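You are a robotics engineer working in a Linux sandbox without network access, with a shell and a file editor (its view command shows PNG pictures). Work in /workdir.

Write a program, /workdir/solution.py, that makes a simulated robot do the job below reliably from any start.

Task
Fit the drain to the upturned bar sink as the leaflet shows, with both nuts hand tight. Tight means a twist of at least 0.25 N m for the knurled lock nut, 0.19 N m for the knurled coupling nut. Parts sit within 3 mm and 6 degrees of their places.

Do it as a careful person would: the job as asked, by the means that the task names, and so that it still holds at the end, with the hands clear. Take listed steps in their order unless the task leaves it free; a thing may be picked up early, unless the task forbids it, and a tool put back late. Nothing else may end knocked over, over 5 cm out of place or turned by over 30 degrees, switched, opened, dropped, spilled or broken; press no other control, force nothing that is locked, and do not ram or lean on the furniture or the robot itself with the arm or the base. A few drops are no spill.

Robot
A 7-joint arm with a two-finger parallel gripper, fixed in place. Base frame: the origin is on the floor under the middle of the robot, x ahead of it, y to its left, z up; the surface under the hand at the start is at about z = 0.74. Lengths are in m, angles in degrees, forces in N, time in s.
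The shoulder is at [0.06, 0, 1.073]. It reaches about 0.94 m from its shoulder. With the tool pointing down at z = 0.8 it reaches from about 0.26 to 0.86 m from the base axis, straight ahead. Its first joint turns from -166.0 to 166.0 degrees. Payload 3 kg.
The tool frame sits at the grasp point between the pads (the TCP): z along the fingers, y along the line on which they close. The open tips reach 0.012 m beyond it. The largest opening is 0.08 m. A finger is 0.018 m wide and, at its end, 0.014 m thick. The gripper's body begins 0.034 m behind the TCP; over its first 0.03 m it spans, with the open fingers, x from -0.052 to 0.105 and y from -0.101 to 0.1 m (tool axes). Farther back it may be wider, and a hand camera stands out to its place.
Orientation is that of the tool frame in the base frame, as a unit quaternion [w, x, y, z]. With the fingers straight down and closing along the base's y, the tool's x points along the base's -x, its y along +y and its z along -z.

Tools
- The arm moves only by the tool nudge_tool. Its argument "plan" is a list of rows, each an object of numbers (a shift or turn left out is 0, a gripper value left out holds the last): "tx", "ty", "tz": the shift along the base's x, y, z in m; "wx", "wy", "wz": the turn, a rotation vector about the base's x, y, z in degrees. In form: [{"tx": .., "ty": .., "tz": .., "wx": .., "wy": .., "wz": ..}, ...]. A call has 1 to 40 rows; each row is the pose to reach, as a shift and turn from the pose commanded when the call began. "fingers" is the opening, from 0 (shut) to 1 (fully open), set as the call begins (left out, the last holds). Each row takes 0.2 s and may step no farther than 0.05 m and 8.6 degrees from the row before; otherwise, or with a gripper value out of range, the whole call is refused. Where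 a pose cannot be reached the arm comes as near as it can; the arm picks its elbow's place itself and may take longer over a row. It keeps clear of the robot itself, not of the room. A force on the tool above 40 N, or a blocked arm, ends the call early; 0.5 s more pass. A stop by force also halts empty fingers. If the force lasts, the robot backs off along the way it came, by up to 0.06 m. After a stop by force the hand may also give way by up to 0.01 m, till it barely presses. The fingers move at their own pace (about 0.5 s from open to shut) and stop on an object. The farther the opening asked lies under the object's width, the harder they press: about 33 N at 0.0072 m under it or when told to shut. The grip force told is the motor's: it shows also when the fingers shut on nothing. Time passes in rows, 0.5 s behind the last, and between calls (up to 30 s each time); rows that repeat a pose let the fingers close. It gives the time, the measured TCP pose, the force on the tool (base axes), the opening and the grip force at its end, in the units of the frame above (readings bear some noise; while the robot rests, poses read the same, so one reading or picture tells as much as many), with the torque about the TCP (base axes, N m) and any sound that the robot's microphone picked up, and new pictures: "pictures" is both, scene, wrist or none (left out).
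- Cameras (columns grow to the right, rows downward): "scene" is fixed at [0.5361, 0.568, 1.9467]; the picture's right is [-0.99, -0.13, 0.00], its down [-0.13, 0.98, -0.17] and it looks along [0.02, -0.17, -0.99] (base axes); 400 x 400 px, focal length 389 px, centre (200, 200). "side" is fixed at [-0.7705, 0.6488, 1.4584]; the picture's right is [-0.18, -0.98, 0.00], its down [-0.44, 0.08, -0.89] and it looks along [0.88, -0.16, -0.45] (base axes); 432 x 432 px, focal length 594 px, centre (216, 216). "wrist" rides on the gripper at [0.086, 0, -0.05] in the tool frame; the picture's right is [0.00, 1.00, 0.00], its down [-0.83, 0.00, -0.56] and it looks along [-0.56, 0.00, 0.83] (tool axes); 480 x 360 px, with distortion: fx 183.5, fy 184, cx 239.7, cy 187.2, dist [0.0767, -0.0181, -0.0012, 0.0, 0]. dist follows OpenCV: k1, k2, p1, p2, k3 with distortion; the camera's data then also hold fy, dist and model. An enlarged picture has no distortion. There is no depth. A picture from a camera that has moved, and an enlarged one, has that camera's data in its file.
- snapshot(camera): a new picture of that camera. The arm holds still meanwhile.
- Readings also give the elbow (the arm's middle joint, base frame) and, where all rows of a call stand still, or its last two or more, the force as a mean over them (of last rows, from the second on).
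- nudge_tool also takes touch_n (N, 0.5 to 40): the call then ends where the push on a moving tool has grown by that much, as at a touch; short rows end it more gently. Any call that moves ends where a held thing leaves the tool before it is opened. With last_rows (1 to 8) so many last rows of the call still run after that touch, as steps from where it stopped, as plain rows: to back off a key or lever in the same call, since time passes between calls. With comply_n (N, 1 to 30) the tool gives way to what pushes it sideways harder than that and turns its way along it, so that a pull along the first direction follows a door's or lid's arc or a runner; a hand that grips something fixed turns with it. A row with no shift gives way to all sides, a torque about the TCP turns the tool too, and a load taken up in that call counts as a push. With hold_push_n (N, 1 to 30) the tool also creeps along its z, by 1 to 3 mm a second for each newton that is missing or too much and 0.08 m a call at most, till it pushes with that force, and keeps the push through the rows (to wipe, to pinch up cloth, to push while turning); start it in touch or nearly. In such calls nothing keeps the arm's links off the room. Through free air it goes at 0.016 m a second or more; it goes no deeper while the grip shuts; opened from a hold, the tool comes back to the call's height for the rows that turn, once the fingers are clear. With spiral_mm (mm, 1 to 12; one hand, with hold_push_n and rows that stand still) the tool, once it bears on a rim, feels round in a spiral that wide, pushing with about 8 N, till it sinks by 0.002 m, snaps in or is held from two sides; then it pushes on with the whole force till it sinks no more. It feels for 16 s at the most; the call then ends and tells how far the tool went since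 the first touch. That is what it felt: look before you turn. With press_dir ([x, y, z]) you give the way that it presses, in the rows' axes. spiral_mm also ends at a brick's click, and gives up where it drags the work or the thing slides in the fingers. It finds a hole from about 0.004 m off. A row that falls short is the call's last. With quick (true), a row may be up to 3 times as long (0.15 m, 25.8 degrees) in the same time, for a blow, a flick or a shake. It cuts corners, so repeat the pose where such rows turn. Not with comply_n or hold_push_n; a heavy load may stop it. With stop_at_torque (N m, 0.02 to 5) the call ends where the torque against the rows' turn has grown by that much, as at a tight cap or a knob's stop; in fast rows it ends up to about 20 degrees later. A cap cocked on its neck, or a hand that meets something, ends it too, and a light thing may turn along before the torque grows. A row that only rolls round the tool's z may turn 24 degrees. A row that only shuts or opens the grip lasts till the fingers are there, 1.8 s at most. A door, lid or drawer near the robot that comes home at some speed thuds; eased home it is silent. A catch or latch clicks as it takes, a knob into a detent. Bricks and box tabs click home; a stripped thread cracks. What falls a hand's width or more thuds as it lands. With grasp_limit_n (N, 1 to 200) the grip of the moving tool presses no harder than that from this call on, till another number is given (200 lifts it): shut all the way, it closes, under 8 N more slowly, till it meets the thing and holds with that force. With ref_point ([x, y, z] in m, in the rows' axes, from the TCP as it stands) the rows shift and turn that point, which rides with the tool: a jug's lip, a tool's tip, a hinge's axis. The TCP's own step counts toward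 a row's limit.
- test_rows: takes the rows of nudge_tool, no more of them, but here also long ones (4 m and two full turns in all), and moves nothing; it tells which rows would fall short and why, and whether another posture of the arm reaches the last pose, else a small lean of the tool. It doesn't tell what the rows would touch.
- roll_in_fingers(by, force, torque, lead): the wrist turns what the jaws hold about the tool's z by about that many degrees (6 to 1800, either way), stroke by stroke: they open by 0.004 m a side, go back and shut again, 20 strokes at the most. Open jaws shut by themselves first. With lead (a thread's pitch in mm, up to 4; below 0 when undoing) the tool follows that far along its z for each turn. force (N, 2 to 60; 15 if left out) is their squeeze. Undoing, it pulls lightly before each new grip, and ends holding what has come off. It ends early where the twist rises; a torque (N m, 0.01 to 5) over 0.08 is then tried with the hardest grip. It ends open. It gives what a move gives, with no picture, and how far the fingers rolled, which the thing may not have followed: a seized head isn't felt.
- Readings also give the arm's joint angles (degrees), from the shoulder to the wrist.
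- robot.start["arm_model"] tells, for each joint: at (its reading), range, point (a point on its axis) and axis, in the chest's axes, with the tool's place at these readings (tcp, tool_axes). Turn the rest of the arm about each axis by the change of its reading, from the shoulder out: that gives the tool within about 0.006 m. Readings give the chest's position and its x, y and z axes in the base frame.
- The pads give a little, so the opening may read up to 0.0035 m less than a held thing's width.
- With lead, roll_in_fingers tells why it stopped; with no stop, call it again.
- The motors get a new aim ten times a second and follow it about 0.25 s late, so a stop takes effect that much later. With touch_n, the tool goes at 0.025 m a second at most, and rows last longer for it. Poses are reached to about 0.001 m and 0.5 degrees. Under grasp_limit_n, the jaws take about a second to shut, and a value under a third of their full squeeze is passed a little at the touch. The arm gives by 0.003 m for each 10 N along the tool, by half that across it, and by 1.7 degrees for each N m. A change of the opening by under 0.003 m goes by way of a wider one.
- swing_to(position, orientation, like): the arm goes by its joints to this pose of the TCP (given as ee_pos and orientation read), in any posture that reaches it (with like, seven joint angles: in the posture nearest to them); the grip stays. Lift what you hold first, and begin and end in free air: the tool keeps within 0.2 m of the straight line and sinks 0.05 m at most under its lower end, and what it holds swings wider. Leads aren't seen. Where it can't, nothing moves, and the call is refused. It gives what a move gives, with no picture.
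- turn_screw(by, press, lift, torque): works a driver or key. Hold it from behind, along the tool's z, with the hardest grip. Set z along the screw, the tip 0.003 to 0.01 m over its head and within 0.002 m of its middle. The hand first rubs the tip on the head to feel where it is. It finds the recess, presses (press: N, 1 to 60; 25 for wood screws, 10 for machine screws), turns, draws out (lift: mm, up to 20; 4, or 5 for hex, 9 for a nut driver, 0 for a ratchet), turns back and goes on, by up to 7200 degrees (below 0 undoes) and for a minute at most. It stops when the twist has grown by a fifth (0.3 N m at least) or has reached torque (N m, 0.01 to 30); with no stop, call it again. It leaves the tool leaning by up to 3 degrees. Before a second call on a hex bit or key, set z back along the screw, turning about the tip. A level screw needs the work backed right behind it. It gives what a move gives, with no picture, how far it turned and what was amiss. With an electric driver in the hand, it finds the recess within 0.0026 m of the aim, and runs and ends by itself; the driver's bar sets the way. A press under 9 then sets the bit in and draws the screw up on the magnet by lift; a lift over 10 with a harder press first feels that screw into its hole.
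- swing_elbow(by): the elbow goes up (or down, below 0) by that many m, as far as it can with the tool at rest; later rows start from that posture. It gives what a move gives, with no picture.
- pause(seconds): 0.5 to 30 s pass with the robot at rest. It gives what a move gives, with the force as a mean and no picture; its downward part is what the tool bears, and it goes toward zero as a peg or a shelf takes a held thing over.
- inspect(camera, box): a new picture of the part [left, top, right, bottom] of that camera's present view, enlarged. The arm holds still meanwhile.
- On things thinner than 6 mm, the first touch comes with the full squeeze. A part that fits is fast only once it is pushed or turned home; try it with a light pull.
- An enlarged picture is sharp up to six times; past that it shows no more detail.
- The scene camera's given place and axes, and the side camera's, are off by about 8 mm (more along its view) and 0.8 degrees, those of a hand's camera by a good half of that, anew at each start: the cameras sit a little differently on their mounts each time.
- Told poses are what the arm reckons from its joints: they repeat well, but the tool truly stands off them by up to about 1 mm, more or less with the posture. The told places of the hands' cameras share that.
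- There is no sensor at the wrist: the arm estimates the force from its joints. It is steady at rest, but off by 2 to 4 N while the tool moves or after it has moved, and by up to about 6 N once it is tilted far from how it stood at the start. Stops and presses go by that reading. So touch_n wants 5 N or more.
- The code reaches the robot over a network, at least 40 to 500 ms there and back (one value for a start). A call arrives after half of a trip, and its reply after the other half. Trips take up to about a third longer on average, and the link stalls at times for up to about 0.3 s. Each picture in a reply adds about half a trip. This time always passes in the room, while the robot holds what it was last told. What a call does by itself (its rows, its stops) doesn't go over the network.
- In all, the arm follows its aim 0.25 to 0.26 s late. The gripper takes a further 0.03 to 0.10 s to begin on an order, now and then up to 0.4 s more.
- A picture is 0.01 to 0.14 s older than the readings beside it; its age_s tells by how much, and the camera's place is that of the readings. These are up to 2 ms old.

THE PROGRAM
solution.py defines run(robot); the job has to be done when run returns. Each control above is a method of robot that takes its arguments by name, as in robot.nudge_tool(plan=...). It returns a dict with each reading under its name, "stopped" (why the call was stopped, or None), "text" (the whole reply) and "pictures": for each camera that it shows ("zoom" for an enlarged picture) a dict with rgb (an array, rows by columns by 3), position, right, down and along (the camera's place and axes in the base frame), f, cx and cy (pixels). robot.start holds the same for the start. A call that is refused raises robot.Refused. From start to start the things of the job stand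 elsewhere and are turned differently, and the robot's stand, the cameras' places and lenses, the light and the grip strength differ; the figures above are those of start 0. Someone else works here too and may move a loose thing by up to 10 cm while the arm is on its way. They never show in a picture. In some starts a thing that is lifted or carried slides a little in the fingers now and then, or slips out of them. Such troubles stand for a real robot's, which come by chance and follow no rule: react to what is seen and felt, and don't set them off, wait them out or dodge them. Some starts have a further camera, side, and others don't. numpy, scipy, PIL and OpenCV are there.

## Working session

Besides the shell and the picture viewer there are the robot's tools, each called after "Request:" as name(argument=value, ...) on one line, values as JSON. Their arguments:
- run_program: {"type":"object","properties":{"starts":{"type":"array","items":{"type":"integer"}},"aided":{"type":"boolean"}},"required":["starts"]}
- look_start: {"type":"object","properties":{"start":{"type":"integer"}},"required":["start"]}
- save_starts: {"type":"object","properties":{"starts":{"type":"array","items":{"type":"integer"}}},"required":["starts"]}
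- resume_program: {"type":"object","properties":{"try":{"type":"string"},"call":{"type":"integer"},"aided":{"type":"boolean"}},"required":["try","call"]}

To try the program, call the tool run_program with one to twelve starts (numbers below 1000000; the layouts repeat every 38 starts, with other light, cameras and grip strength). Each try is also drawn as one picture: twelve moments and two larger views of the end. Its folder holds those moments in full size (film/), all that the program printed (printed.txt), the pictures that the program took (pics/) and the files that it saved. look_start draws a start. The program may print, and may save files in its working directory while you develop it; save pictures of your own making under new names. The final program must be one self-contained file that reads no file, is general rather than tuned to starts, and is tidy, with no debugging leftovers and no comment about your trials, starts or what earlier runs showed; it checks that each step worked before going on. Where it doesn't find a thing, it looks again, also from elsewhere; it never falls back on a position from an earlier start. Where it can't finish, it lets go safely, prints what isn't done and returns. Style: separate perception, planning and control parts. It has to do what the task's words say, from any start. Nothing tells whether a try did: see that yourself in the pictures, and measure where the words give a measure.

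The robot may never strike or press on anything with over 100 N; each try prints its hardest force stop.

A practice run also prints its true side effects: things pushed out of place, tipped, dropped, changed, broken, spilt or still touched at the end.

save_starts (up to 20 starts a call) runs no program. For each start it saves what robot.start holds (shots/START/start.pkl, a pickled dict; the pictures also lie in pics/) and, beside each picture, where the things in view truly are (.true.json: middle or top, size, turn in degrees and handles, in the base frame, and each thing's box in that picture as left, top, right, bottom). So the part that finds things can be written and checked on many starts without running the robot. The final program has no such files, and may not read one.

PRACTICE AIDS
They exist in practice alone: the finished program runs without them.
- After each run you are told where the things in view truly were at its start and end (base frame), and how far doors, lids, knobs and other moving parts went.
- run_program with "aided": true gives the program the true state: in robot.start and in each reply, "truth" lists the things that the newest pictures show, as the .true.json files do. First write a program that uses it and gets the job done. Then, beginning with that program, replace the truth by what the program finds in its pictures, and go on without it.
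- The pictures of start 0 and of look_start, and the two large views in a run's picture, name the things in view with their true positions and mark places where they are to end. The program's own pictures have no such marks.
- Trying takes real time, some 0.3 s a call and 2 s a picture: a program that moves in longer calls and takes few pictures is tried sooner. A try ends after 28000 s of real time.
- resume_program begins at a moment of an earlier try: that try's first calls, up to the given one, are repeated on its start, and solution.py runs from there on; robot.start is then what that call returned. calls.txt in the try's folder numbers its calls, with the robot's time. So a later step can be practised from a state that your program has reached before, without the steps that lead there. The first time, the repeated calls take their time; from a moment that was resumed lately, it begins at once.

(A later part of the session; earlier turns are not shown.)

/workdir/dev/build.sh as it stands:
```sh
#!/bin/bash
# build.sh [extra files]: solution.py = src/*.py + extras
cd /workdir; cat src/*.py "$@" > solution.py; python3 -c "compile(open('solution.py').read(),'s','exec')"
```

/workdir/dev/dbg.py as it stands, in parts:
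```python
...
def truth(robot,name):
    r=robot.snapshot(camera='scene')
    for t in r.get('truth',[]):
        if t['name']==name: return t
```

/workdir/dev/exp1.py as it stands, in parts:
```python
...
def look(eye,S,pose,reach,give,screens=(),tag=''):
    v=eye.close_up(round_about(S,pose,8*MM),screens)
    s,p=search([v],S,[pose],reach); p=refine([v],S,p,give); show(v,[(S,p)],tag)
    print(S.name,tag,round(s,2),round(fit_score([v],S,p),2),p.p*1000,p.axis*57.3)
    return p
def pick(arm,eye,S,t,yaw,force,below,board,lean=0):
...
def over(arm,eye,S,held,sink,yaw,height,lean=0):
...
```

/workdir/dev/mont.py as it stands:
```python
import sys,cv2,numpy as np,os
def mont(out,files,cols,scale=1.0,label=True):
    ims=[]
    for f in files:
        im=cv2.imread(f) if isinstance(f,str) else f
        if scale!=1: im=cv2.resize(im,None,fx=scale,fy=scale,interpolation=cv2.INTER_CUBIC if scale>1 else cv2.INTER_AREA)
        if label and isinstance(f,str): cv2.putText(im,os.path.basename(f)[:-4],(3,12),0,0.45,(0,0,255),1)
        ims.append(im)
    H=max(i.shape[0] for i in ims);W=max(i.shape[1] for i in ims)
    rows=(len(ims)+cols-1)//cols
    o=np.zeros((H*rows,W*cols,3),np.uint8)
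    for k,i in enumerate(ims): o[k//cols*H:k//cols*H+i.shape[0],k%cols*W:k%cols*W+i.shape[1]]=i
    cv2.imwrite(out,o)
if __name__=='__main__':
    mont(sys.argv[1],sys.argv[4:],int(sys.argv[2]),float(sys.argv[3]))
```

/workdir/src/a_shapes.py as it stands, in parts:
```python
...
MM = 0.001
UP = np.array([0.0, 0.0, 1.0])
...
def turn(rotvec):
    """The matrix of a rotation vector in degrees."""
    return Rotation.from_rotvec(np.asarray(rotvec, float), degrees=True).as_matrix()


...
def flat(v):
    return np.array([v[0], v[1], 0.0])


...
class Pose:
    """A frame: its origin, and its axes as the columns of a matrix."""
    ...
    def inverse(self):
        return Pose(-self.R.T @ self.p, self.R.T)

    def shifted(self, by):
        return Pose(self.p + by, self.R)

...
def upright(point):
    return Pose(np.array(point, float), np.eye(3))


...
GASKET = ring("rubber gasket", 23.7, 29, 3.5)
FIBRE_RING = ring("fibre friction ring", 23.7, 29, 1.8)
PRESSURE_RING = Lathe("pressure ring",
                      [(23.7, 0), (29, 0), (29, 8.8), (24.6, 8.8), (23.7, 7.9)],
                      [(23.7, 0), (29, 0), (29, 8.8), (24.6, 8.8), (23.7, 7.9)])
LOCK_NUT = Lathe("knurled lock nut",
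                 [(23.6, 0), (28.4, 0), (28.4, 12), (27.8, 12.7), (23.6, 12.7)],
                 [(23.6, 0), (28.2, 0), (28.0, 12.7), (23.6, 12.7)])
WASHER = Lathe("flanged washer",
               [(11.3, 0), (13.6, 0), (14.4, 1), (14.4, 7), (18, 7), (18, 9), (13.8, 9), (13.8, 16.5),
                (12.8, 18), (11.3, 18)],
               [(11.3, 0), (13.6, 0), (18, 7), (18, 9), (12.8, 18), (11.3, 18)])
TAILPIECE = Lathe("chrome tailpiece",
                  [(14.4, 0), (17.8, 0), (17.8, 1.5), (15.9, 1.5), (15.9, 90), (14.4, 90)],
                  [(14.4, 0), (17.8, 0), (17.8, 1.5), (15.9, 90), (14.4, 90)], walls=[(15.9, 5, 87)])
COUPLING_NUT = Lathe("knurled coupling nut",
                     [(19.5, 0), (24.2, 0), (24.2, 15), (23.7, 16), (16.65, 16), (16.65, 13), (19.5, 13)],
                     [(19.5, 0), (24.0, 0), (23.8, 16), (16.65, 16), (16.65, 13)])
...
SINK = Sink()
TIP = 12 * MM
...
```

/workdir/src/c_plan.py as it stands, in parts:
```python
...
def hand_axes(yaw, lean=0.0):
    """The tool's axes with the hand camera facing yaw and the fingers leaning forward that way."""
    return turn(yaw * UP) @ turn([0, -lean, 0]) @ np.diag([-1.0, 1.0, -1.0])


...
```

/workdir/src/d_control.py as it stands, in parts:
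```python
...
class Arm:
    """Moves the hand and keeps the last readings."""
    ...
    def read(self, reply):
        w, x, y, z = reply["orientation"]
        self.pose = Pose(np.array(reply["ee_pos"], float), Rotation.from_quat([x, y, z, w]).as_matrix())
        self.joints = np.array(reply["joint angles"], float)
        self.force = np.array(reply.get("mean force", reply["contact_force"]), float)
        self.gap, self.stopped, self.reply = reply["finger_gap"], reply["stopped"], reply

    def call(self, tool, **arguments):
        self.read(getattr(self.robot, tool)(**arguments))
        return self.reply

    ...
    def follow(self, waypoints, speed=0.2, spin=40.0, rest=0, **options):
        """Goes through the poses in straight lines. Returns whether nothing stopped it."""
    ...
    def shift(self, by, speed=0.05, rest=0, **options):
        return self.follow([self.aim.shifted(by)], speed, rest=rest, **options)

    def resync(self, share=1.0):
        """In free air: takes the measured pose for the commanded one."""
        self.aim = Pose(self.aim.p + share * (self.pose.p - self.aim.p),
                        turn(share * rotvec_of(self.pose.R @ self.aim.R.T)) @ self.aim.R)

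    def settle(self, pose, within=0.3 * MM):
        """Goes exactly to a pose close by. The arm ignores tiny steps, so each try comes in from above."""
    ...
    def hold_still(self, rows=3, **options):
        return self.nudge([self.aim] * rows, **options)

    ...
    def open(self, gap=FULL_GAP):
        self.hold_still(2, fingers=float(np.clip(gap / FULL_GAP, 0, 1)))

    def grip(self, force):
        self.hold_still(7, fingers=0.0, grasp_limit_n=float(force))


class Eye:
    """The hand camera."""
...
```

Request:
run_program(starts=[0], aided=true)

```text
start 0: the program ran to its end; ended at 98 s after 79 calls; force stops 0; side effects: dr gasket is still touched; picture: runs/011_start0/film.png
truly, at the start (base frame, m): rubber gasket middle [0.237, 0.619, 0.759], turned -45.0 degrees; fibre friction ring middle [0.173, 0.711, 0.758], turned -45.0 degrees; pressure ring middle [0.354, 0.645, 0.753], turned -140.0 degrees; flanged washer middle [0.612, 0.3, 0.758], turned -147.0 degrees; chrome tailpiece middle [0.523, 0.303, 0.794], turned -41.0 degrees; knurled lock nut middle [0.317, 0.772, 0.755], turned -99.0 degrees; knurled coupling nut middle [0.768, 0.354, 0.757], turned -105.0 degrees; bar sink middle [0.463, 0.491, 0.828], turned -45.0 degrees
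truly, at the end (base frame, m): rubber gasket middle [0.241, 0.622, 0.788], turned -31.0 degrees; fibre friction ring middle [0.173, 0.711, 0.758], turned -45.0 degrees; pressure ring middle [0.354, 0.645, 0.753], turned -140.0 degrees; flanged washer middle [0.612, 0.3, 0.758], turned -147.0 degrees; chrome tailpiece middle [0.523, 0.303, 0.794], turned -41.0 degrees; knurled lock nut middle [0.317, 0.772, 0.755], turned -99.0 degrees; knurled coupling nut middle [0.768, 0.354, 0.757], turned -105.0 degrees; bar sink middle [0.463, 0.491, 0.828], turned -45.0 degrees; drain job board middle [0.456, 0.484, 0.749], turned -45.0 degrees; crew t-shirt middle [0.116, 0.988, 0.786], its own corners (two of the hem, then the upper outer ends) [[0.207, 1.085, 0.746], [0.121, 0.972, 0.745], [0.111, 1.128, 0.748], [0.212, 1.006, 0.745]], the middle of its top edge [-0.001, 0.918, 0.752], 14% lying open; leg job board middle [0.495, 0.587, 0.496], turned -45.0 degrees
.3  1.1] Mz-0.01 g50.7/2.4 j3 6 
   [69] nudge n3  p[238.4 618.6 762.7] F[0.1 0.3 1.3] Mz-0.01 g50.6/2.1 j3 6 
   [71] nudge n6  p[238.3 619.2 782.8] F[0.5 0.5 0.3] Mz-0.05 g50.1/0.0 j3 6 stopped in row 6: the held thing left the tool; the commanded pose is now the measured one
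   [72] nudge n1  p[267.6 619.3 782.9] F[ 0.1  0.1 -0.1] Mz0.11 g50.1/0.0 j3 6 
   [73] nudge n4  p[238.6 619.  782.8] F[ 0.2  0.5 -0.6] Mz0.02 g50.1/0.0 j3 6 
rubber gasket held50 0.03 -0.0 [238.61 617.18 779.58] [ 0.76  0.89 57.29]
{'name': 'rubber gasket', 'centre': [0.238, 0.62, 0.759], 'size': [0.058, 0.058, 0.004], 'yaw': -30.0, 'tilt': 0, 'foot_top_z': [0.757, 0.76]}
   [75] nudge n6 {'touch_n': 6} p[238.7 618.9 772.6] F[-0.8 -0.3  0.4] Mz0.11 g50.1/0.1 j3 6 stopped in row 4: the force on the tool changed by as much as was asked; the commanded pose now lies on the row's line, as far along as the tool got
   [76] nudge n2 {'fingers': 0.938} p[238.7 618.8 772.4] F[-0.5 -0.3  0.4] Mz0.08 g75.0/0.0 j3 6 
   [78] nudge n4  p[238.1 620.  798.4] F[-0.1  0.5 -0. ] Mz0.01 g75.0/0.1 j3 6 
rubber gasket hover 0.54 0.7 [238.96 619.28 759.02] [ 0.66  0.5  57.29]
   [79] nudge n6  p[238.4 619.7 762.8] F[0.1 0.8 0.7] Mz0.09 g75.0/0.0 j3 6 
   [80] nudge n2 {'fingers': 0.8, 'grasp_limit_n': 200} p[238.4 619.7 762.8] F[0.2 0.9 0.6] Mz0.08 g64.2/0.0 j3 6 
   [83] nudge n6 {'fingers': 0.0, 'grasp_limit_n': 1} p[238.4 619.7 763.1] F[0.  0.7 0.8] Mz0.0 g49.4/1.6 j3 6 
   [84] nudge n3  p[238.4 619.7 763.2] F[-0.1  0.6  1. ] Mz-0.03 g49.3/0.3 j3 6 
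   [86] nudge n6  p[238.5 619.4 783.3] F[-0.7  0.3 -1. ] Mz-0.03 g49.3/1.2 j3 6 
   [87] nudge n1  p[267.7 619.6 783.7] F[ 0.   0.3 -0.3] Mz0.08 g39.8/0.0 j3 6 stopped in row 1: the held thing left the tool; the commanded pose is now the measured one
   [88] nudge n4  p[238.1 619.8 783.5] F[ 0.5 -0.5 -0.1] Mz0.29 g18.9/0.1 j3 6 
rubber gasket held0 0.01 -0.01 [241.26 618.71 776.69] [ 0.58  0.25 57.3 ]
{'name': 'rubber gasket', 'centre': [0.242, 0.621, 0.759], 'size': [0.058, 0.058, 0.004], 'yaw': -29.0, 'tilt': 0, 'foot_top_z': [0.757, 0.76]}
   [90] nudge n6 {'touch_n': 6} p[238.1 619.7 769.2] F[-0.1 -0.5  2.5] Mz0.24 g0.0/20.9 j3 6 stopped in row 5: the force on the tool changed by as much as was asked; the commanded pose now lies on the row's line, as far along as the tool got
   [96] nudge n2 {'fingers': 0.938} p[238.2 619.6 769.3] F[0.4 0.1 1.1] Mz0.15 g19.0/0.1 j3 6 
   [98] nudge n4  p[238.9 619.5 798.7] F[ 0.3  0.2 -0. ] Mz-0.27 g19.2/0.1 j3 7
```

```bash
cd /workdir; cut -c1-200 runs/011_start0/printed.txt | head -80; python3 dev/mont.py dev/a.png 3 0.8 runs/011_start0/d*held*.png
```

```text
   [4] nudge n15 {'fingers': 1.0} p[237.  618.9 799. ] F[0.5 0.3 0.8] Mz0.11 g80.0/0.0 j3 4 
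rubber gasket hover 0.53 0.7 [237.42 618.42 759.11] [ 0.63  0.57 57.29]
   [6] nudge n6  p[237.  618.1 762.8] F[-0.6  1.   0.4] Mz0.05 g80.0/0.0 j3 4 
   [7] nudge n2 {'fingers': 0.8, 'grasp_limit_n': 200} p[237.  618.1 762.8] F[-0.5  1.1  0.2] Mz0.02 g64.0/0.0 j3 4 
   [9] nudge n6 {'fingers': 0.662, 'grasp_limit_n': 200} p[237.  618.  762.9] F[-0.4  1.   0.4] Mz-0.01 g53.3/1.7 j3 4 
   [10] nudge n3  p[237.  618.  762.9] F[-0.3  1.   0.6] Mz-0.01 g53.4/1.4 j3 4 
   [12] nudge n6  p[237.6 618.5 782.7] F[-0.6  0.9 -0.7] Mz0.04 g53.1/0.7 j3 4 
   [12] nudge n1  p[266.6 618.5 782.5] F[-0.4  0.8  0.5] Mz0.03 g53.0/0.0 j3 4 
   [14] nudge n4  p[237.3 618.3 782.9] F[-0.5  0.8 -0. ] Mz0.29 g53.0/0.1 j3 4 
rubber gasket held53 0.02 0.01 [237.72 617.5  779.43] [ 0.81  0.54 57.29]
{'name': 'rubber gasket', 'centre': [0.238, 0.619, 0.759], 'size': [0.058, 0.058, 0.004], 'yaw': -44.0, 'tilt': 0, 'foot_top_z': [0.757, 0.76]}
   [15] nudge n6 {'touch_n': 6} p[237.3 618.7 772.5] F[-0.7 -0.8  1.8] Mz0.23 g53.0/0.0 j3 4 stopped in row 4: the force on the tool changed by as much as was asked; the commanded pose now lies on the
   [16] nudge n2 {'fingers': 0.938} p[237.3 618.6 772.5] F[-0.2 -0.2  0.8] Mz0.24 g75.0/0.1 j3 4 
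   [18] nudge n4  p[237.3 618.3 798.6] F[ 0.4  0.7 -0.2] Mz0.16 g75.0/0.0 j3 5 
rubber gasket hover 0.55 0.7 [238.16 618.55 758.91] [ 0.63  0.58 57.29]
   [20] nudge n6  p[238.1 618.2 762.3] F[-0.6 -0.2  0.4] Mz0.18 g75.0/0.1 j3 4 
   [21] nudge n2 {'fingers': 0.8, 'grasp_limit_n': 200} p[238.3 618.3 763. ] F[-0.6 -0.  -0.1] Mz0.17 g64.0/0.1 j3 4 
   [23] nudge n6 {'fingers': 0.637, 'grasp_limit_n': 200} p[238.3 618.3 763.1] F[-0.4 -0.2  0.3] Mz0.14 g51.4/0.9 j3 4 
   [24] nudge n3  p[238.3 618.3 763.1] F[-0.5 -0.2  0.7] Mz0.13 g51.4/1.3 j3 4 
   [26] nudge n6  p[238.1 618.4 782.9] F[ 0.6  0.2 -0.9] Mz-0.02 g51.0/0.0 j3 5 
   [27] nudge n1  p[268.6 618.1 782.5] F[ 0.7  0.9 -0.1] Mz-0.05 g51.0/0.1 j3 5 
   [28] nudge n4  p[238.1 618.1 782.6] F[0.6 0.4 0.6] Mz0.11 g51.0/0.0 j3 5 
rubber gasket held51 0.02 0.0 [239.48 617.98 780.42] [-0.01  1.29 57.29]
{'name': 'rubber gasket', 'centre': [0.238, 0.618, 0.759], 'size': [0.058, 0.058, 0.004], 'yaw': -36.0, 'tilt': 0, 'foot_top_z': [0.757, 0.76]}
   [30] nudge n6 {'touch_n': 6} p[238.3 618.1 772.6] F[-0.1  0.7  2.6] Mz0.03 g51.0/0.0 j3 5 stopped in row 4: the force on the tool changed by as much as was asked; the commanded pose now lies on the
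   [31] nudge n2 {'fingers': 0.938} p[238.3 618.  772.6] F[0.1 1.1 1.6] Mz0.06 g75.0/0.1 j3 5 
   [32] nudge n4  p[238.  618.3 798.9] F[ 0.7  0.3 -1. ] Mz0.1 g75.0/0.1 j3 5 
rubber gasket hover 0.53 0.69 [238.27 618.22 759.05] [ 0.64  0.56 57.29]
   [34] nudge n6  p[238.  618.5 762.5] F[0.4 0.3 0.6] Mz0.18 g75.0/0.0 j3 5 
   [35] nudge n2 {'fingers': 0.8, 'grasp_limit_n': 200} p[237.9 618.5 762.6] F[0.3 0.2 0.4] Mz0.17 g64.0/0.1 j3 5 
   [38] nudge n6 {'fingers': 0.6, 'grasp_limit_n': 200} p[237.9 618.5 762.6] F[0.3 0.4 0.7] Mz0.17 g48.3/1.2 j3 5 
   [39] nudge n3  p[237.9 618.5 762.7] F[0.4 0.4 0.8] Mz0.17 g48.3/1.3 j3 5 
   [41] nudge n6  p[237.8 618.7 782.4] F[ 0.2 -0.5 -1. ] Mz0.18 g48.3/1.4 j3 5 
   [42] nudge n1  p[267.5 618.3 782.6] F[-0.3  0.4  0.1] Mz-0.12 g48.0/0.1 j3 5 
   [43] nudge n4  p[238.5 618.7 782.4] F[ 0.4  0.6 -0.1] Mz0.0 g48.0/0.1 j3 5 
rubber gasket held48 0.02 -0.01 [238.33 617.01 779.15] [ 1.1  -0.41 57.29]
{'name': 'rubber gasket', 'centre': [0.237, 0.619, 0.759], 'size': [0.058, 0.058, 0.004], 'yaw': -29.0, 'tilt': 0, 'foot_top_z': [0.757, 0.76]}
   [45] nudge n6 {'touch_n': 6} p[238.7 618.4 772.6] F[0.  0.3 1.4] Mz0.06 g48.0/0.1 j3 5 stopped in row 4: the force on the tool changed by as much as was asked; the commanded pose now lies on the ro
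   [46] nudge n2 {'fingers': 0.938} p[238.7 618.4 772.6] F[-0.1  0.4  1.1] Mz0.06 g75.0/0.1 j3 5 
   [48] nudge n4  p[237.3 618.5 799.5] F[-1.   0.6 -0.2] Mz0.0 g75.0/0.1 j3 6 
rubber gasket hover 0.55 0.7 [237.92 618.31 759.05] [ 0.64  0.53 57.29]
   [50] nudge n6  p[237.4 618.1 763.3] F[-0.6  0.2  0.4] Mz-0.04 g75.0/0.2 j3 5 
   [51] nudge n2 {'fingers': 0.8, 'grasp_limit_n': 200} p[237.4 618.1 763.3] F[-0.6  0.1  0.2] Mz-0.05 g64.0/0.1 j3 5 
   [53] nudge n6 {'fingers': 0.562, 'grasp_limit_n': 200} p[237.4 618.1 763.3] F[-0.4  0.3  0.2] Mz-0.03 g45.1/1.1 j3 5 
   [54] nudge n3  p[237.4 618.1 763.5] F[-0.2  0.4 -0. ] Mz-0.01 g45.4/0.7 j3 5 
   [56] nudge n6  p[237.6 618.3 782.7] F[-0.   0.6 -1. ] Mz0.14 g45.0/0.0 j3 6 
   [57] nudge n1  p[266.7 618.4 782.6] F[1.  0.5 0.7] Mz0.1 g45.0/0.1 j3 6 
   [58] nudge n4  p[237.5 618.1 783. ] F[0.6 0.4 0.1] Mz-0.05 g45.0/0.1 j3 6 
rubber gasket held45 0.0 -0.02 [238.24 617.53 778.64] [ 0.84  0.18 57.29]
{'name': 'rubber gasket', 'centre': [0.238, 0.62, 0.759], 'size': [0.058, 0.058, 0.004], 'yaw': -30.0, 'tilt': 0, 'foot_top_z': [0.757, 0.76]}
   [60] nudge n6 {'touch_n': 6} p[237.2 618.8 772.6] F[0.6 0.2 0.7] Mz0.05 g45.0/0.0 j3 6 stopped in row 4: the force on the tool changed by as much as was asked; the commanded pose now lies on the ro
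   [61] nudge n2 {'fingers': 0.938} p[237.2 618.9 772.6] F[0.5 0.1 0.9] Mz0.03 g75.0/0.1 j3 6 
   [62] nudge n4  p[238.1 617.3 798.9] F[0.5 1.6 0.2] Mz-0.04 g75.0/0.0 j3 6 
rubber gasket hover 0.55 0.7 [237.97 619.45 758.99] [ 0.59  0.61 57.29]
   [64] nudge n6  p[238.4 618.6 762.5] F[-0.1  0.3  1. ] Mz0.03 g75.0/0.1 j3 6 
   [65] nudge n2 {'fingers': 0.8, 'grasp_limit_n': 200} p[238.4 618.6 762.5] F[-0.1  0.5  1.2] Mz0.04 g64.0/0.0 j3 6 
   [68] nudge n6 {'fingers': 0.625, 'grasp_limit_n': 3} p[238.4 618.6 762.7] F[-0.   0.3  1.1] Mz-0.01 g50.7/2.4 j3 6 
   [69] nudge n3  p[238.4 618.6 762.7] F[0.1 0.3 1.3] Mz-0.01 g50.6/2.1 j3 6 
   [71] nudge n6  p[238.3 619.2 782.8] F[0.5 0.5 0.3] Mz-0.05 g50.1/0.0 j3 6 stopped in row 6: the held thing left the tool; the commanded pose is now the measured one
   [72] nudge n1  p[267.6 619.3 782.9] F[ 0.1  0.1 -0.1] Mz0.11 g50.1/0.0 j3 6 
   [73] nudge n4  p[238.6 619.  782.8] F[ 0.2  0.5 -0.6] Mz0.02 g50.1/0.0 j3 6 
rubber gasket held50 0.03 -0.0 [238.61 617.18 779.58] [ 0.76  0.89 57.29]
{'name': 'rubber gasket', 'centre': [0.238, 0.62, 0.759], 'size': [0.058, 0.058, 0.004], 'yaw': -30.0, 'tilt': 0, 'foot_top_z': [0.757, 0.76]}
   [75] nudge n6 {'touch_n': 6} p[238.7 618.9 772.6] F[-0.8 -0.3  0.4] Mz0.11 g50.1/0.1 j3 6 stopped in row 4: the force on the tool changed by as much as was asked; the commanded pose now lies on the
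   [76] nudge n2 {'fingers': 0.938} p[238.7 618.8 772.4] F[-0.5 -0.3  0.4] Mz0.08 g75.0/0.0 j3 6 
   [78] nudge n4  p[238.1 620.  798.4] F[-0.1  0.5 -0. ] Mz0.01 g75.0/0.1 j3 6 
rubber gasket hover 0.54 0.7 [238.96 619.28 759.02] [ 0.66  0.5  57.29]
   [79] nudge n6  p[238.4 619.7 762.8] F[0.1 0.8 0.7] Mz0.09 g75.0/0.0 j3 6 
   [80] nudge n2 {'fingers': 0.8, 'grasp_limit_n': 200} p[238.4 619.7 762.8] F[0.2 0.9 0.6] Mz0.08 g64.2/0.0 j3 6 
   [83] nudge n6 {'fingers': 0.0, 'grasp_limit_n': 1} p[238.4 619.7 763.1] F[0.  0.7 0.8] Mz0.0 g49.4/1.6 j3 6 
   [84] nudge n3  p[238.4 619.7 763.2] F[-0.1  0.6  1. ] Mz-0.03 g49.3/0.3 j3 6 
   [86] nudge n6  p[238.5 619.4 783.3] F[-0.7  0.3 -1. ] Mz-0.03 g49.3/1.2 j3 6 
   [87] nudge n1  p[267.7 619.6 783.7] F[ 0.   0.3 -0.3] Mz0.08 g39.8/0.0 j3 6 stopped in row 1: the held thing left the tool; the commanded pose is now the measured one
   [88] nudge n4  p[238.1 619.8 783.5] F[ 0.5 -0.5 -0.1] Mz0.29 g18.9/0.1 j3 6 
rubber gasket held0 0.01 -0.01 [241.26 618.71 776.69] [ 0.58  0.25 57.3 ]
{'name': 'rubber gasket', 'centre': [0.242, 0.621, 0.759], 'size': [0.058, 0.058, 0.004], 'yaw': -29.0, 'tilt': 0, 'foot_top_z': [0.757, 0.76]}
   [90] nudge n6 {'touch_n': 6} p[238.1 619.7 769.2] F[-0.1 -0.5  2.5] Mz0.24 g0.0/20.9 j3 6 stopped in row 5: the force on the tool changed by as much as was asked; the commanded pose now lies on the
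   [96] nudge n2 {'fingers': 0.938} p[238.2 619.6 769.3] F[0.4 0.1 1.1] Mz0.15 g19.0/0.1 j3 6 
   [98] nudge n4  p[238.9 619.5 798.7] F[ 0.3  0.2 -0. ] Mz-0.27 g19.2/0.1 j3 7 
```

View /workdir/dev/a.png

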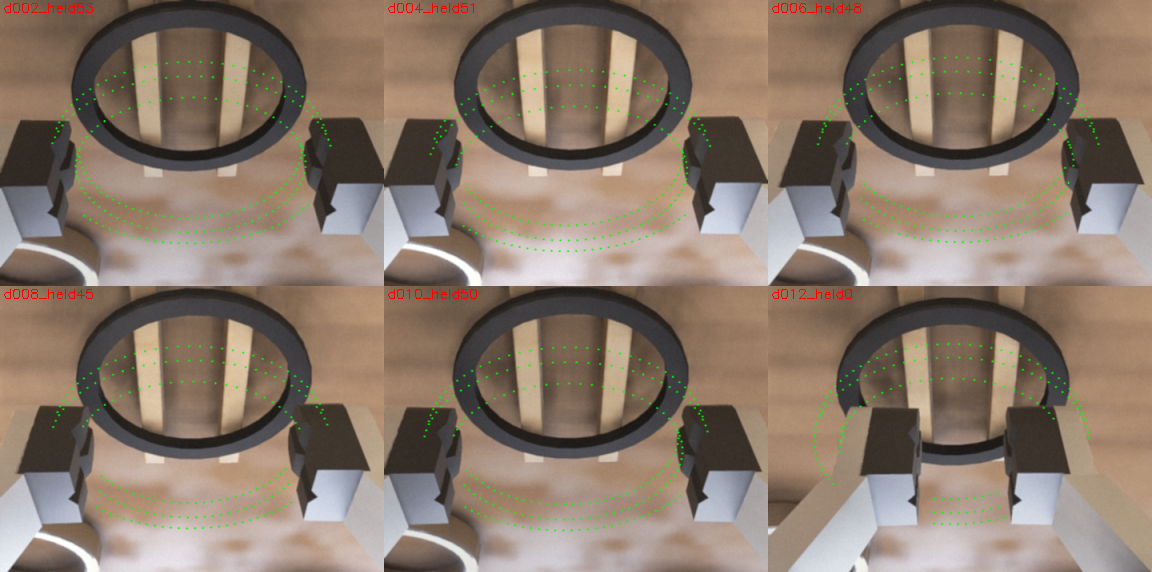

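```bash
cd /workdir; cat > dev/exp5.py <<'EOF'
def run(robot):
    arm=Arm(robot); eye=Eye(robot,arm); T={t['name']:t for t in robot.start['truth']}
    eye.mount=Pose(np.array([-1.57,4.05,0.8])*MM,turn([0.35,0.03,0.52]))
    sink=Pose(np.array([463.5,491,907.0])*MM,turn(-45.2*UP)); board=sink.p[2]-SINK.HEIGHT
    floor=sink.p[2]-0.048
    # gasket
    S=GASKET; pose=upright(T[S.name]['centre']); R=hand_axes(45)
    arm.follow([Pose(flat(pose.p)+0.96*UP,R),Pose(pose.p+0.04*UP,R)],rest=3,fingers=1.0)
    pose=look(eye,S,pose,[6*MM,6*MM,3*MM],(3,3,3,3,3,0),tag='hover')
    arm.follow([Pose(pose.p+0.004*UP,R)],0.05,rest=2); arm.grip(6); arm.hold_still(3)
    arm.follow([Pose(flat(pose.p)+0.96*UP,R),Pose(flat(sink.p)+0.96*UP,R),Pose(sink.p+0.0135*UP,R)],rest=3)
    look(eye,S,upright(arm.pose.p-0.004*UP),[1*MM]*3,(1,1,1,1,1,0),tag='oval')
    arm.open(0.075); arm.follow([Pose(sink.p+0.03*UP,R)],0.06,rest=3)
    pose=look(eye,S,upright([*sink.p[:2],floor+S.height/2]),[2*MM,2*MM,6*MM],(3,3,3,6,6,0),[(SINK,sink)],tag='placed'); floor+=S.height
    print(truth(robot,S.name))
    for S,force,yaw,lean in ((FIBRE_RING,8,45,0),(PRESSURE_RING,25,-45,0),(LOCK_NUT,25,45,10)):
        held=pick(arm,eye,S,T[S.name],yaw,force,0.004 if S is not LOCK_NUT else 0.007,board,lean=lean)
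        held=over(arm,eye,S,held,sink,45,0.012)
        z=max(sink.p[2]-0.031,floor+S.height/2+held.p[2]+0.001)
        arm.shift((z-arm.pose.p[2])*UP,0.02,rest=2,touch_n=6)
        arm.open(0.07); arm.follow([Pose(sink.p+0.03*UP,hand_axes(45))],0.06,rest=3)
        pose=look(eye,S,upright([*sink.p[:2],floor+S.height/2+0.007*(S is LOCK_NUT)]),[2*MM,2*MM,6*MM],(3,3,3,6,6,0),[(SINK,sink)],tag='placed')
        floor+=S.height
        print(truth(robot,S.name))
    arm.follow([Pose(np.array([*sink.p[:2],pose.p[2]+0.004]),hand_axes(45))],0.06,rest=1)
    arm.call('roll_in_fingers',by=1800,force=15,torque=0.4,lead=2.2); arm.resync()
    pose=look(eye,S,pose.shifted(-0.006*UP),[2*MM,2*MM,6*MM],(3,3,3,6,6,0),[(SINK,sink)],tag='rolled')
    print(truth(robot,S.name))
    S=WASHER
    held=pick(arm,eye,S,T[S.name],45,15,0.013,board)
    held=over(arm,eye,S,held,sink,45,0.005)
    arm.shift(-0.014*UP,0.01,rest=2,touch_n=6)
    arm.open(0.05); arm.follow([Pose(sink.p+0.04*UP,hand_axes(45))],0.06,rest=3)
    pose=look(eye,S,upright(sink.p+0.002*UP),[2*MM,2*MM,4*MM],(3,3,3,6,6,0),[(SINK,sink)],tag='placed'); print(truth(robot,S.name))
    S=TAILPIECE
    held=pick(arm,eye,S,T[S.name],45,25,0.025,board)
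    held=over(arm,eye,S,held,sink,45,0.016)
    arm.shift(-0.016*UP,0.01,rest=2,touch_n=6)
    arm.open(0.06); arm.follow([Pose(sink.p+0.125*UP,hand_axes(45))],0.06,rest=3)
    pose=look(eye,S,upright(sink.p+0.047*UP),[2*MM,2*MM,4*MM],(3,3,3,6,6,0),[(SINK,sink)],tag='placed'); print(truth(robot,S.name))
    tail=pose
    S=COUPLING_NUT
    arm.follow([Pose(flat(T[S.name]['centre'])+1.04*UP,hand_axes(25))])
    held=pick(arm,eye,S,T[S.name],25,20,0.008,board,lean=15)
    arm.follow([Pose(flat(arm.pose.p)+1.04*UP,arm.pose.R)])
    held=over(arm,eye,S,held,sink,45,0.098)
    look(eye,TAILPIECE,tail,[2*MM,2*MM,2*MM],(3,3,3,1,1,0),[(SINK,sink),(S,arm.pose@held)],tag='tail')
    arm.shift((sink.p[2]+0.092-0.028-arm.pose.p[2])*UP,0.01,rest=2,touch_n=6)
    look(eye,S,arm.pose@held,[2*MM,2*MM,4*MM],(3,3,3,6,6,0),[(SINK,sink),(TAILPIECE,tail)],tag='low')
    arm.open(0.07); arm.hold_still(3)
    pose=look(eye,S,upright(sink.p+0.006*UP),[2*MM,2*MM,6*MM],(3,3,3,6,6,0),[(SINK,sink),(TAILPIECE,tail)],tag='placed'); print(truth(robot,S.name))
    arm.shift(0.08*UP,rest=2)
EOF
dev/build.sh dev/dbg.py dev/exp1.py dev/exp5.py
```

```text
(no output)
```

Request:
run_program(starts=[0], aided=true)

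```text
start 0: the program ran to its end; ended at 227 s after 164 calls; force stops 0; side effects: dr tail on the floor; picture: runs/012_start0/film.png
truly, at the start (base frame, m): rubber gasket middle [0.237, 0.619, 0.759], turned -45.0 degrees; fibre friction ring middle [0.173, 0.711, 0.758], turned -45.0 degrees; pressure ring middle [0.354, 0.645, 0.753], turned -140.0 degrees; flanged washer middle [0.612, 0.3, 0.758], turned -147.0 degrees; chrome tailpiece middle [0.523, 0.303, 0.794], turned -41.0 degrees; knurled lock nut middle [0.317, 0.772, 0.755], turned -99.0 degrees; knurled coupling nut middle [0.768, 0.354, 0.757], turned -105.0 degrees; bar sink middle [0.463, 0.491, 0.828], turned -45.0 degrees
truly, at the end (base frame, m): rubber gasket middle [0.466, 0.494, 0.897], turned -27.0 degrees; fibre friction ring middle [0.523, 0.516, 0.88], turned -77.0 degrees; pressure ring middle [0.518, 0.512, 0.873], turned -88.0 degrees; flanged washer middle [0.464, 0.494, 0.913], turned -157.0 degrees; chrome tailpiece middle [0.33, 0.039, 0.017], turned -107.0 degrees; knurled lock nut middle [0.547, 0.518, 0.865], turned -42.0 degrees; knurled coupling nut middle [0.463, 0.495, 0.918], turned -83.0 degrees; bar sink middle [0.463, 0.492, 0.828], turned -45.0 degrees; drain job board middle [0.456, 0.484, 0.749], turned -45.0 degrees
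rm can: row 9 (row 9: the arm is stretched; short by 0.01 m and 1.0 degrees)
   [193] nudge n12 {'fingers': 1.0} p[766.8 354.4 803.6] F[-0.   0.9 -0.1] Mz0.17 g79.7/0.1 j3 -3 
knurled coupling nut hover 0.54 0.74 [768.62 352.98 757.06] [ 0.44  0.25 57.3 ]
   [194] nudge n4  p[767.4 353.2 774.1] F[0.5 0.5 0.7] Mz0.19 g79.7/0.1 j3 -3 
   [196] nudge n4  p[767.2 353.2 764.2] F[1.2 0.1 0.9] Mz0.3 g79.7/0.1 j3 -3 
   [197] nudge n3  p[767.3 353.3 764.5] F[ 0.9  0.  -0.5] Mz0.28 g79.7/0.1 j3 -3 
   [198] nudge n3  p[768.6 353.6 764.5] F[ 0.1 -0.1 -0.2] Mz0.23 g79.7/0.0 j3 -3 
   [199] nudge n3  p[768.2 352.9 765.3] F[0.6 0.6 0.6] Mz0.24 g79.7/0.0 j3 -3 
knurled coupling nut down 0.57 0.84 [768.92 353.03 757.21] [ 0.13  0.01 57.3 ]
rel [ 1.43 -0.18  8.  ]
   [203] nudge n7 {'fingers': 0.0, 'grasp_limit_n': 20.0} p[768.1 353.1 765.4] F[0.6 0.6 0.8] Mz0.25 g46.7/19.4 j3 -3 
   [205] nudge n8  p[768.  352.7 804.5] F[-0.4  1.  -1.3] Mz0.04 g46.7/19.9 j3 -3 
knurled coupling nut held 0.62 0.78 [769.05 352.81 797.11] [ 0.07 -0.01 57.3 ]
held [ 0.97 -0.34  7.4 ] [-15.05  -0.08 -55.29]
   [207] nudge n6  p[ 767.8  353.1 1039. ] F[0.3 0.7 0.3] Mz0.15 g46.7/20.0 j3 -3 
   [210] nudge n14  p[ 463.8  492.  1019.8] F[0.2 0.4 0.4] Mz0.26 g46.7/20.1 j3 7 
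   [211] nudge n3  p[ 463.8  491.9 1019.8] F[0.3 0.4 0.4] Mz0.21 g46.7/19.3 j3 7 
knurled coupling nut over 0.66 0.81 [ 462.93  490.93 1012.36] [10.65 10.64 55.29]
held [ 1.3  -0.06  7.44] [-15.02  -0.12 -55.3 ]
sink again [-0.61  0.44  0.08]
   [213] nudge n4  p[ 462.4  491.4 1020.5] F[ 0.3 -0.7  0. ] Mz0.29 g46.7/19.9 j3 7 
   [214] nudge n3  p[ 462.4  491.3 1020.8] F[ 0.  -0.5  0.1] Mz0.24 g46.7/19.8 j3 7 
   [215] nudge n3  p[ 462.5  490.9 1020.4] F[ 0.1 -1.2  0.6] Mz0.17 g46.7/19.9 j3 7 
chrome tailpiece tail 0.11 0.11 [463.52 495.18 947.31] [ 0.44  1.27 57.28]
   [221] nudge n27 {'touch_n': 6} p[462.7 491.2 971.1] F[ 0.2  0.2 -0.3] Mz0.05 g46.7/19.4 j3 6 
knurled coupling nut low 0.71 0.83 [463.74 491.32 963.69] [-0.3  -0.04 57.3 ]
   [223] nudge n2 {'fingers': 0.875} p[462.7 491.2 971.1] F[ 0.3  0.1 -0.4] Mz0.05 g69.8/0.0 j3 6 
   [224] nudge n3  p[462.7 491.2 971.1] F[ 0.2  0.  -0.4] Mz0.05 g69.8/0.1 j3 6 
knurled coupling nut placed 0.14 0.17 [462.88 493.78 918.35] [-0.42  0.56 57.3 ]
{'name': 'knurled coupling nut', 'centre': [0.463, 0.495, 0.918], 'size': [0.048, 0.048, 0.016], 'yaw': -83.0, 'tilt': 12, 'foot_top_z': [0.903, 0.933]}
   [227] nudge n10  p[ 462.2  490.6 1051.2] F[-0.2 -0.5 -1.5] Mz0.1 g69.8/0.2 j3 8
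```

```bash
cd /workdir; cut -c1-180 runs/012_start0/printed.txt | head -32; python3 dev/mont.py dev/a.png 3 0.8 runs/012_start0/d00[1-3]*.png runs/012_start0/d00[7-9]*.png
```

```text
   [4] nudge n15 {'fingers': 1.0} p[236.8 619.  798.6] F[0.6 0.4 0.8] Mz0.15 g80.0/0.0 j3 4 
rubber gasket hover 0.52 0.7 [237.47 618.47 759.11] [ 0.59  0.57 57.29]
   [6] nudge n6  p[237.1 618.7 763.2] F[-0.6  0.8  0.4] Mz0.06 g80.0/0.0 j3 4 
   [11] nudge n7 {'fingers': 0.0, 'grasp_limit_n': 6.0} p[236.9 618.4 763.4] F[-0.3  0.7  0.5] Mz-0.02 g28.0/5.4 j3 4 
   [12] nudge n3  p[236.9 618.4 763.4] F[0.  0.7 0.2] Mz-0.04 g28.0/5.5 j3 4 
   [16] nudge n16  p[463.5 490.8 920.5] F[1.3 0.4 1. ] Mz0.06 g28.0/5.6 j3 -1 
rubber gasket oval 0.13 0.16 [463.84 492.22 915.42] [-0.59  0.79 57.29]
   [18] nudge n2 {'fingers': 0.938} p[463.5 490.8 920.6] F[ 1.5 -0.2  0.6] Mz0.05 g75.0/0.1 j3 -1 
   [19] nudge n5  p[463.5 490.9 937. ] F[ 0.3  0.1 -1.2] Mz0.22 g75.0/0.2 j3 -1 
rubber gasket placed 0.14 0.0 [465.1  492.87 855.15] [ 0.   0.  57.3]
{'name': 'rubber gasket', 'centre': [0.469, 0.494, 0.896], 'size': [0.058, 0.058, 0.004], 'yaw': -37.0, 'tilt': 43, 'foot_top_z': [0.867, 0.925]}
   [24] nudge n19 {'fingers': 1.0} p[172.7 710.8 798.9] F[0.6 0.  0.5] Mz-0.02 g80.0/0.2 j3 5 
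fibre friction ring hover 0.61 0.77 [173.68 710.09 758.3 ] [ 0.21  0.11 57.3 ]
   [25] nudge n4  p[173.7 710.  772.7] F[0.4 0.  0.6] Mz0.0 g80.0/0.0 j3 5 
   [27] nudge n4  p[173.8 710.  762.4] F[-0.   0.8  1.3] Mz-0.03 g80.0/0.0 j3 5 
   [28] nudge n3  p[173.8 710.1 762.6] F[0.4 0.8 1.1] Mz0.0 g80.0/0.0 j3 5 
fibre friction ring down 0.6 0.84 [173.82 710.62 758.79] [ 0.43  0.38 57.3 ]
rel [-0.38  0.36  3.81]
   [32] nudge n7 {'fingers': 0.0, 'grasp_limit_n': 8.0} p[173.8 710.1 762.7] F[0.3 0.9 1.3] Mz0.01 g57.4/9.6 j3 5 
   [34] nudge n8  p[173.8 709.8 802.2] F[ 0.1  0.9 -1.5] Mz0.0 g57.4/9.0 j3 6 
fibre friction ring held 0.57 0.81 [174.2  709.63 798.34] [ 0.18  0.78 57.29]
held [-0.16 -0.39  3.86] [ -0.74   0.28 -57.29]
   [38] nudge n18  p[463.1 490.8 923.5] F[0.  0.7 0.1] Mz0.21 g57.4/9.1 j3 -0 
   [39] nudge n3  p[462.7 491.6 923.7] F[-0.1  0.5  0. ] Mz0.13 g57.4/9.5 j3 -0 
   [41] nudge n3  p[463.2 490.8 923.7] F[ 0.1  0.  -0.7] Mz0.16 g57.4/9.3 j3 -0 
   [42] nudge n3  p[462.9 490.7 923.8] F[-0.6 -0.4 -0.7] Mz0.21 g57.4/9.6 j3 -0 
fibre friction ring over 0.58 0.77 [463.12 490.67 920.17] [ 0.17  0.8  57.29]
held [-0.13 -0.16  3.63] [ -0.75   0.29 -57.29]
sink again [-0.2  -0.09  0.41]
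   [43] nudge n3  p[463.4 491.2 923.5] F[-0.1  0.7  0. ] Mz0.13 g57.4/9.6 j3 0 
   [44] nudge n3  p[463.6 491.1 924.1] F[-0.5  0.5  1.2] Mz0.14 g57.4/9.2 j3 -0 
   [46] nudge n3  p[462.5 491.3 924. ] F[-0.8  0.1  0.8] Mz0.04 g57.4/9.2 j3 -0 
```

View /workdir/dev/a.png

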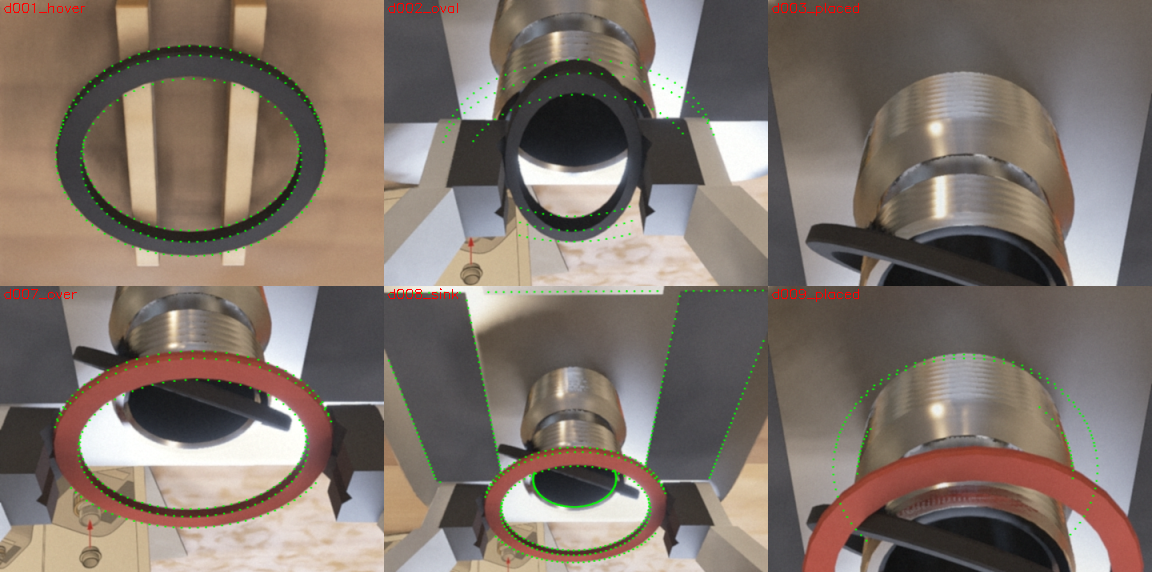

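```bash
cd /workdir; python3 - <<'EOF'
s=open('dev/exp5.py').read()
a=s.index("    arm.follow([Pose(pose.p+0.004*UP,R)],0.05"); b=s.index("    pose=look(eye,S,upright([*sink.p[:2],floor+S.height/2])")
s=s[:a]+'''    g=pose.p+0.02635*R[:,1]+(TIP-S.height/2)*UP
    arm.follow([Pose(g+0.006*UP,R)],0.05,rest=4,fingers=11/80); arm.settle(Pose(g+0.005*UP,R))
    look(eye,S,pose,[2*MM]*3,(3,3,3,3,3,0),tag='wall')
    arm.shift(-0.008*UP,0.005,touch_n=5); arm.hold_still(3); arm.grip(15); arm.hold_still(3)
    held=arm.pose.inverse()@pose
    arm.shift(0.04*UP,rest=3)
    pose=look(eye,S,arm.pose@held,[4*MM]*3,(3,3,3,6,6,0),tag='held'); held=arm.pose.inverse()@pose; print('held',held.p*1000,held.axis*57.3)
    held=over(arm,eye,S,held,sink,45,0.008)
    arm.shift((sink.p[2]+TIP+0.001-arm.pose.p[2])*UP,0.02,rest=2,touch_n=6)
    look(eye,S,arm.pose@held,[4*MM]*3,(3,3,3,6,6,0),[(SINK,sink)],tag='low')
    arm.open(0.016); arm.shift(0.015*UP); arm.follow([Pose(sink.p+0.03*UP,R)],0.06,rest=3,fingers=1.0)
'''+s[b:]
open('dev/exp5.py','w').write(s)
EOF
dev/build.sh dev/dbg.py dev/exp1.py dev/exp5.py
```

```text
(no output)
```

Request:
run_program(starts=[0], aided=true)

```text
start 0: the program ran to its end; ended at 299 s after 170 calls; force stops 0; side effects: none; picture: runs/013_start0/film.png
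truly, at the start (base frame, m): rubber gasket middle [0.237, 0.619, 0.759], turned -45.0 degrees; fibre friction ring middle [0.173, 0.711, 0.758], turned -45.0 degrees; pressure ring middle [0.354, 0.645, 0.753], turned -140.0 degrees; flanged washer middle [0.612, 0.3, 0.758], turned -147.0 degrees; chrome tailpiece middle [0.523, 0.303, 0.794], turned -41.0 degrees; knurled lock nut middle [0.317, 0.772, 0.755], turned -99.0 degrees; knurled coupling nut middle [0.768, 0.354, 0.757], turned -105.0 degrees; bar sink middle [0.463, 0.491, 0.828], turned -45.0 degrees
truly, at the end (base frame, m): rubber gasket middle [0.464, 0.492, 0.861], turned -44.0 degrees; fibre friction ring middle [0.464, 0.492, 0.863], turned -44.0 degrees; pressure ring middle [0.464, 0.491, 0.869], turned -49.0 degrees; flanged washer middle [0.463, 0.492, 0.908], turned -150.0 degrees; chrome tailpiece middle [0.463, 0.492, 0.954], turned -40.0 degrees; knurled lock nut middle [0.463, 0.491, 0.88], turned -31.0 degrees; knurled coupling nut middle [0.463, 0.491, 0.915], turned -86.0 degrees; bar sink middle [0.463, 0.491, 0.828], turned -45.0 degrees; drain job board middle [0.456, 0.484, 0.749], turned -45.0 degrees
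ow 9: the arm is stretched; short by 0.008 m and 0.0 degrees)
   [265] nudge n11 {'fingers': 1.0} p[768.6 353.5 805.1] F[-0.4 -0.2  0.1] Mz-0.07 g79.7/0.1 j3 -8 
knurled coupling nut hover 0.53 0.73 [768.4  353.03 757.19] [ 0.49  0.19 57.3 ]
   [266] nudge n4  p[769.1 352.4 775.1] F[-1.5  0.7  1.9] Mz-0.06 g79.7/0.0 j3 -7 
   [268] nudge n4  p[769.2 352.4 765.3] F[-1.3  0.6  1.7] Mz0.11 g79.7/0.1 j3 -7 
   [269] nudge n3  p[769.1 352.4 764.6] F[-0.5  0.5  1.3] Mz0.11 g79.7/0.1 j3 -7 
   [270] nudge n3  p[768.1 352.3 765.6] F[0.3 0.6 0.6] Mz0.14 g79.7/0.0 j3 -7 
   [271] nudge n3  p[769.  352.5 764.7] F[-0.5  0.5  1.3] Mz0.16 g79.7/0.0 j3 -7 
knurled coupling nut down 0.6 0.84 [769.16 353.02 757.12] [ 0.13  0.02 57.3 ]
rel [1.61 0.36 7.42]
   [274] nudge n7 {'fingers': 0.0, 'grasp_limit_n': 20.0} p[769.  352.6 764.8] F[-0.5  0.7  0.9] Mz0.18 g46.7/20.0 j3 -7 
   [277] nudge n8  p[768.3 352.8 805.3] F[-0.   0.7 -1. ] Mz0.17 g46.7/19.4 j3 -7 
knurled coupling nut held 0.62 0.78 [768.58 352.63 798.26] [ 0.02 -0.   57.3 ]
held [ 1.65 -0.31  6.85] [-14.86   0.3  -55.34]
   [279] nudge n6  p[ 768.   353.3 1039.8] F[0.4 0.4 0.4] Mz0.16 g46.7/19.2 j3 -8 
   [282] nudge n14  p[ 464.7  492.4 1020. ] F[0.1 0.6 0.5] Mz0.05 g46.7/19.3 j3 -0 
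   [283] nudge n3  p[ 464.6  492.4 1020.5] F[ 0.1  0.9 -0.2] Mz0.1 g46.7/19.9 j3 -0 
knurled coupling nut over 0.72 0.83 [ 463.62  490.91 1013.4 ] [10.3  10.72 55.34]
held [ 1.75 -0.35  7.1 ] [-14.87   0.25 -55.34]
sink again [ 0.02 -0.11  0.25]
   [285] nudge n4  p[ 463.6  491.3 1020.7] F[-0.2  0.2  1. ] Mz0.46 g46.7/19.3 j3 -1 
   [286] nudge n3  p[ 462.6  491.  1020.6] F[0.1 0.2 0.6] Mz0.37 g46.7/19.8 j3 -1 
   [287] nudge n3  p[ 463.1  491.2 1020.2] F[-0.2 -0.5  0.3] Mz0.28 g46.7/20.0 j3 -1 
chrome tailpiece tail 0.52 0.61 [463.2  490.94 954.13] [-0.05 -0.14 57.3 ]
   [293] nudge n27 {'touch_n': 6} p[463.1 491.1 971.7] F[-0.2  0.9  0.7] Mz0.35 g46.7/20.0 j3 -0 
knurled coupling nut low 0.63 0.76 [463.15 491.04 964.46] [ 0.03 -0.03 57.3 ]
   [295] nudge n2 {'fingers': 0.875} p[463.  491.  970.8] F[-0.4  0.9  0.3] Mz0.33 g69.8/0.0 j3 -0 
   [296] nudge n3  p[463.  491.  970.8] F[-0.6  0.8  0.1] Mz0.31 g69.8/0.2 j3 -0 
knurled coupling nut placed 0.51 0.74 [463.52 491.17 915.11] [ 0.75  0.51 57.29]
{'name': 'knurled coupling nut', 'centre': [0.463, 0.491, 0.915], 'size': [0.048, 0.048, 0.016], 'yaw': -86.0, 'tilt': 0, 'foot_top_z': [0.907, 0.923]}
   [299] nudge n10  p[ 462.9  490.5 1051.5] F[-0.4  0.4 -1.3] Mz0.11 g69.8/0.1 j3 0
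```

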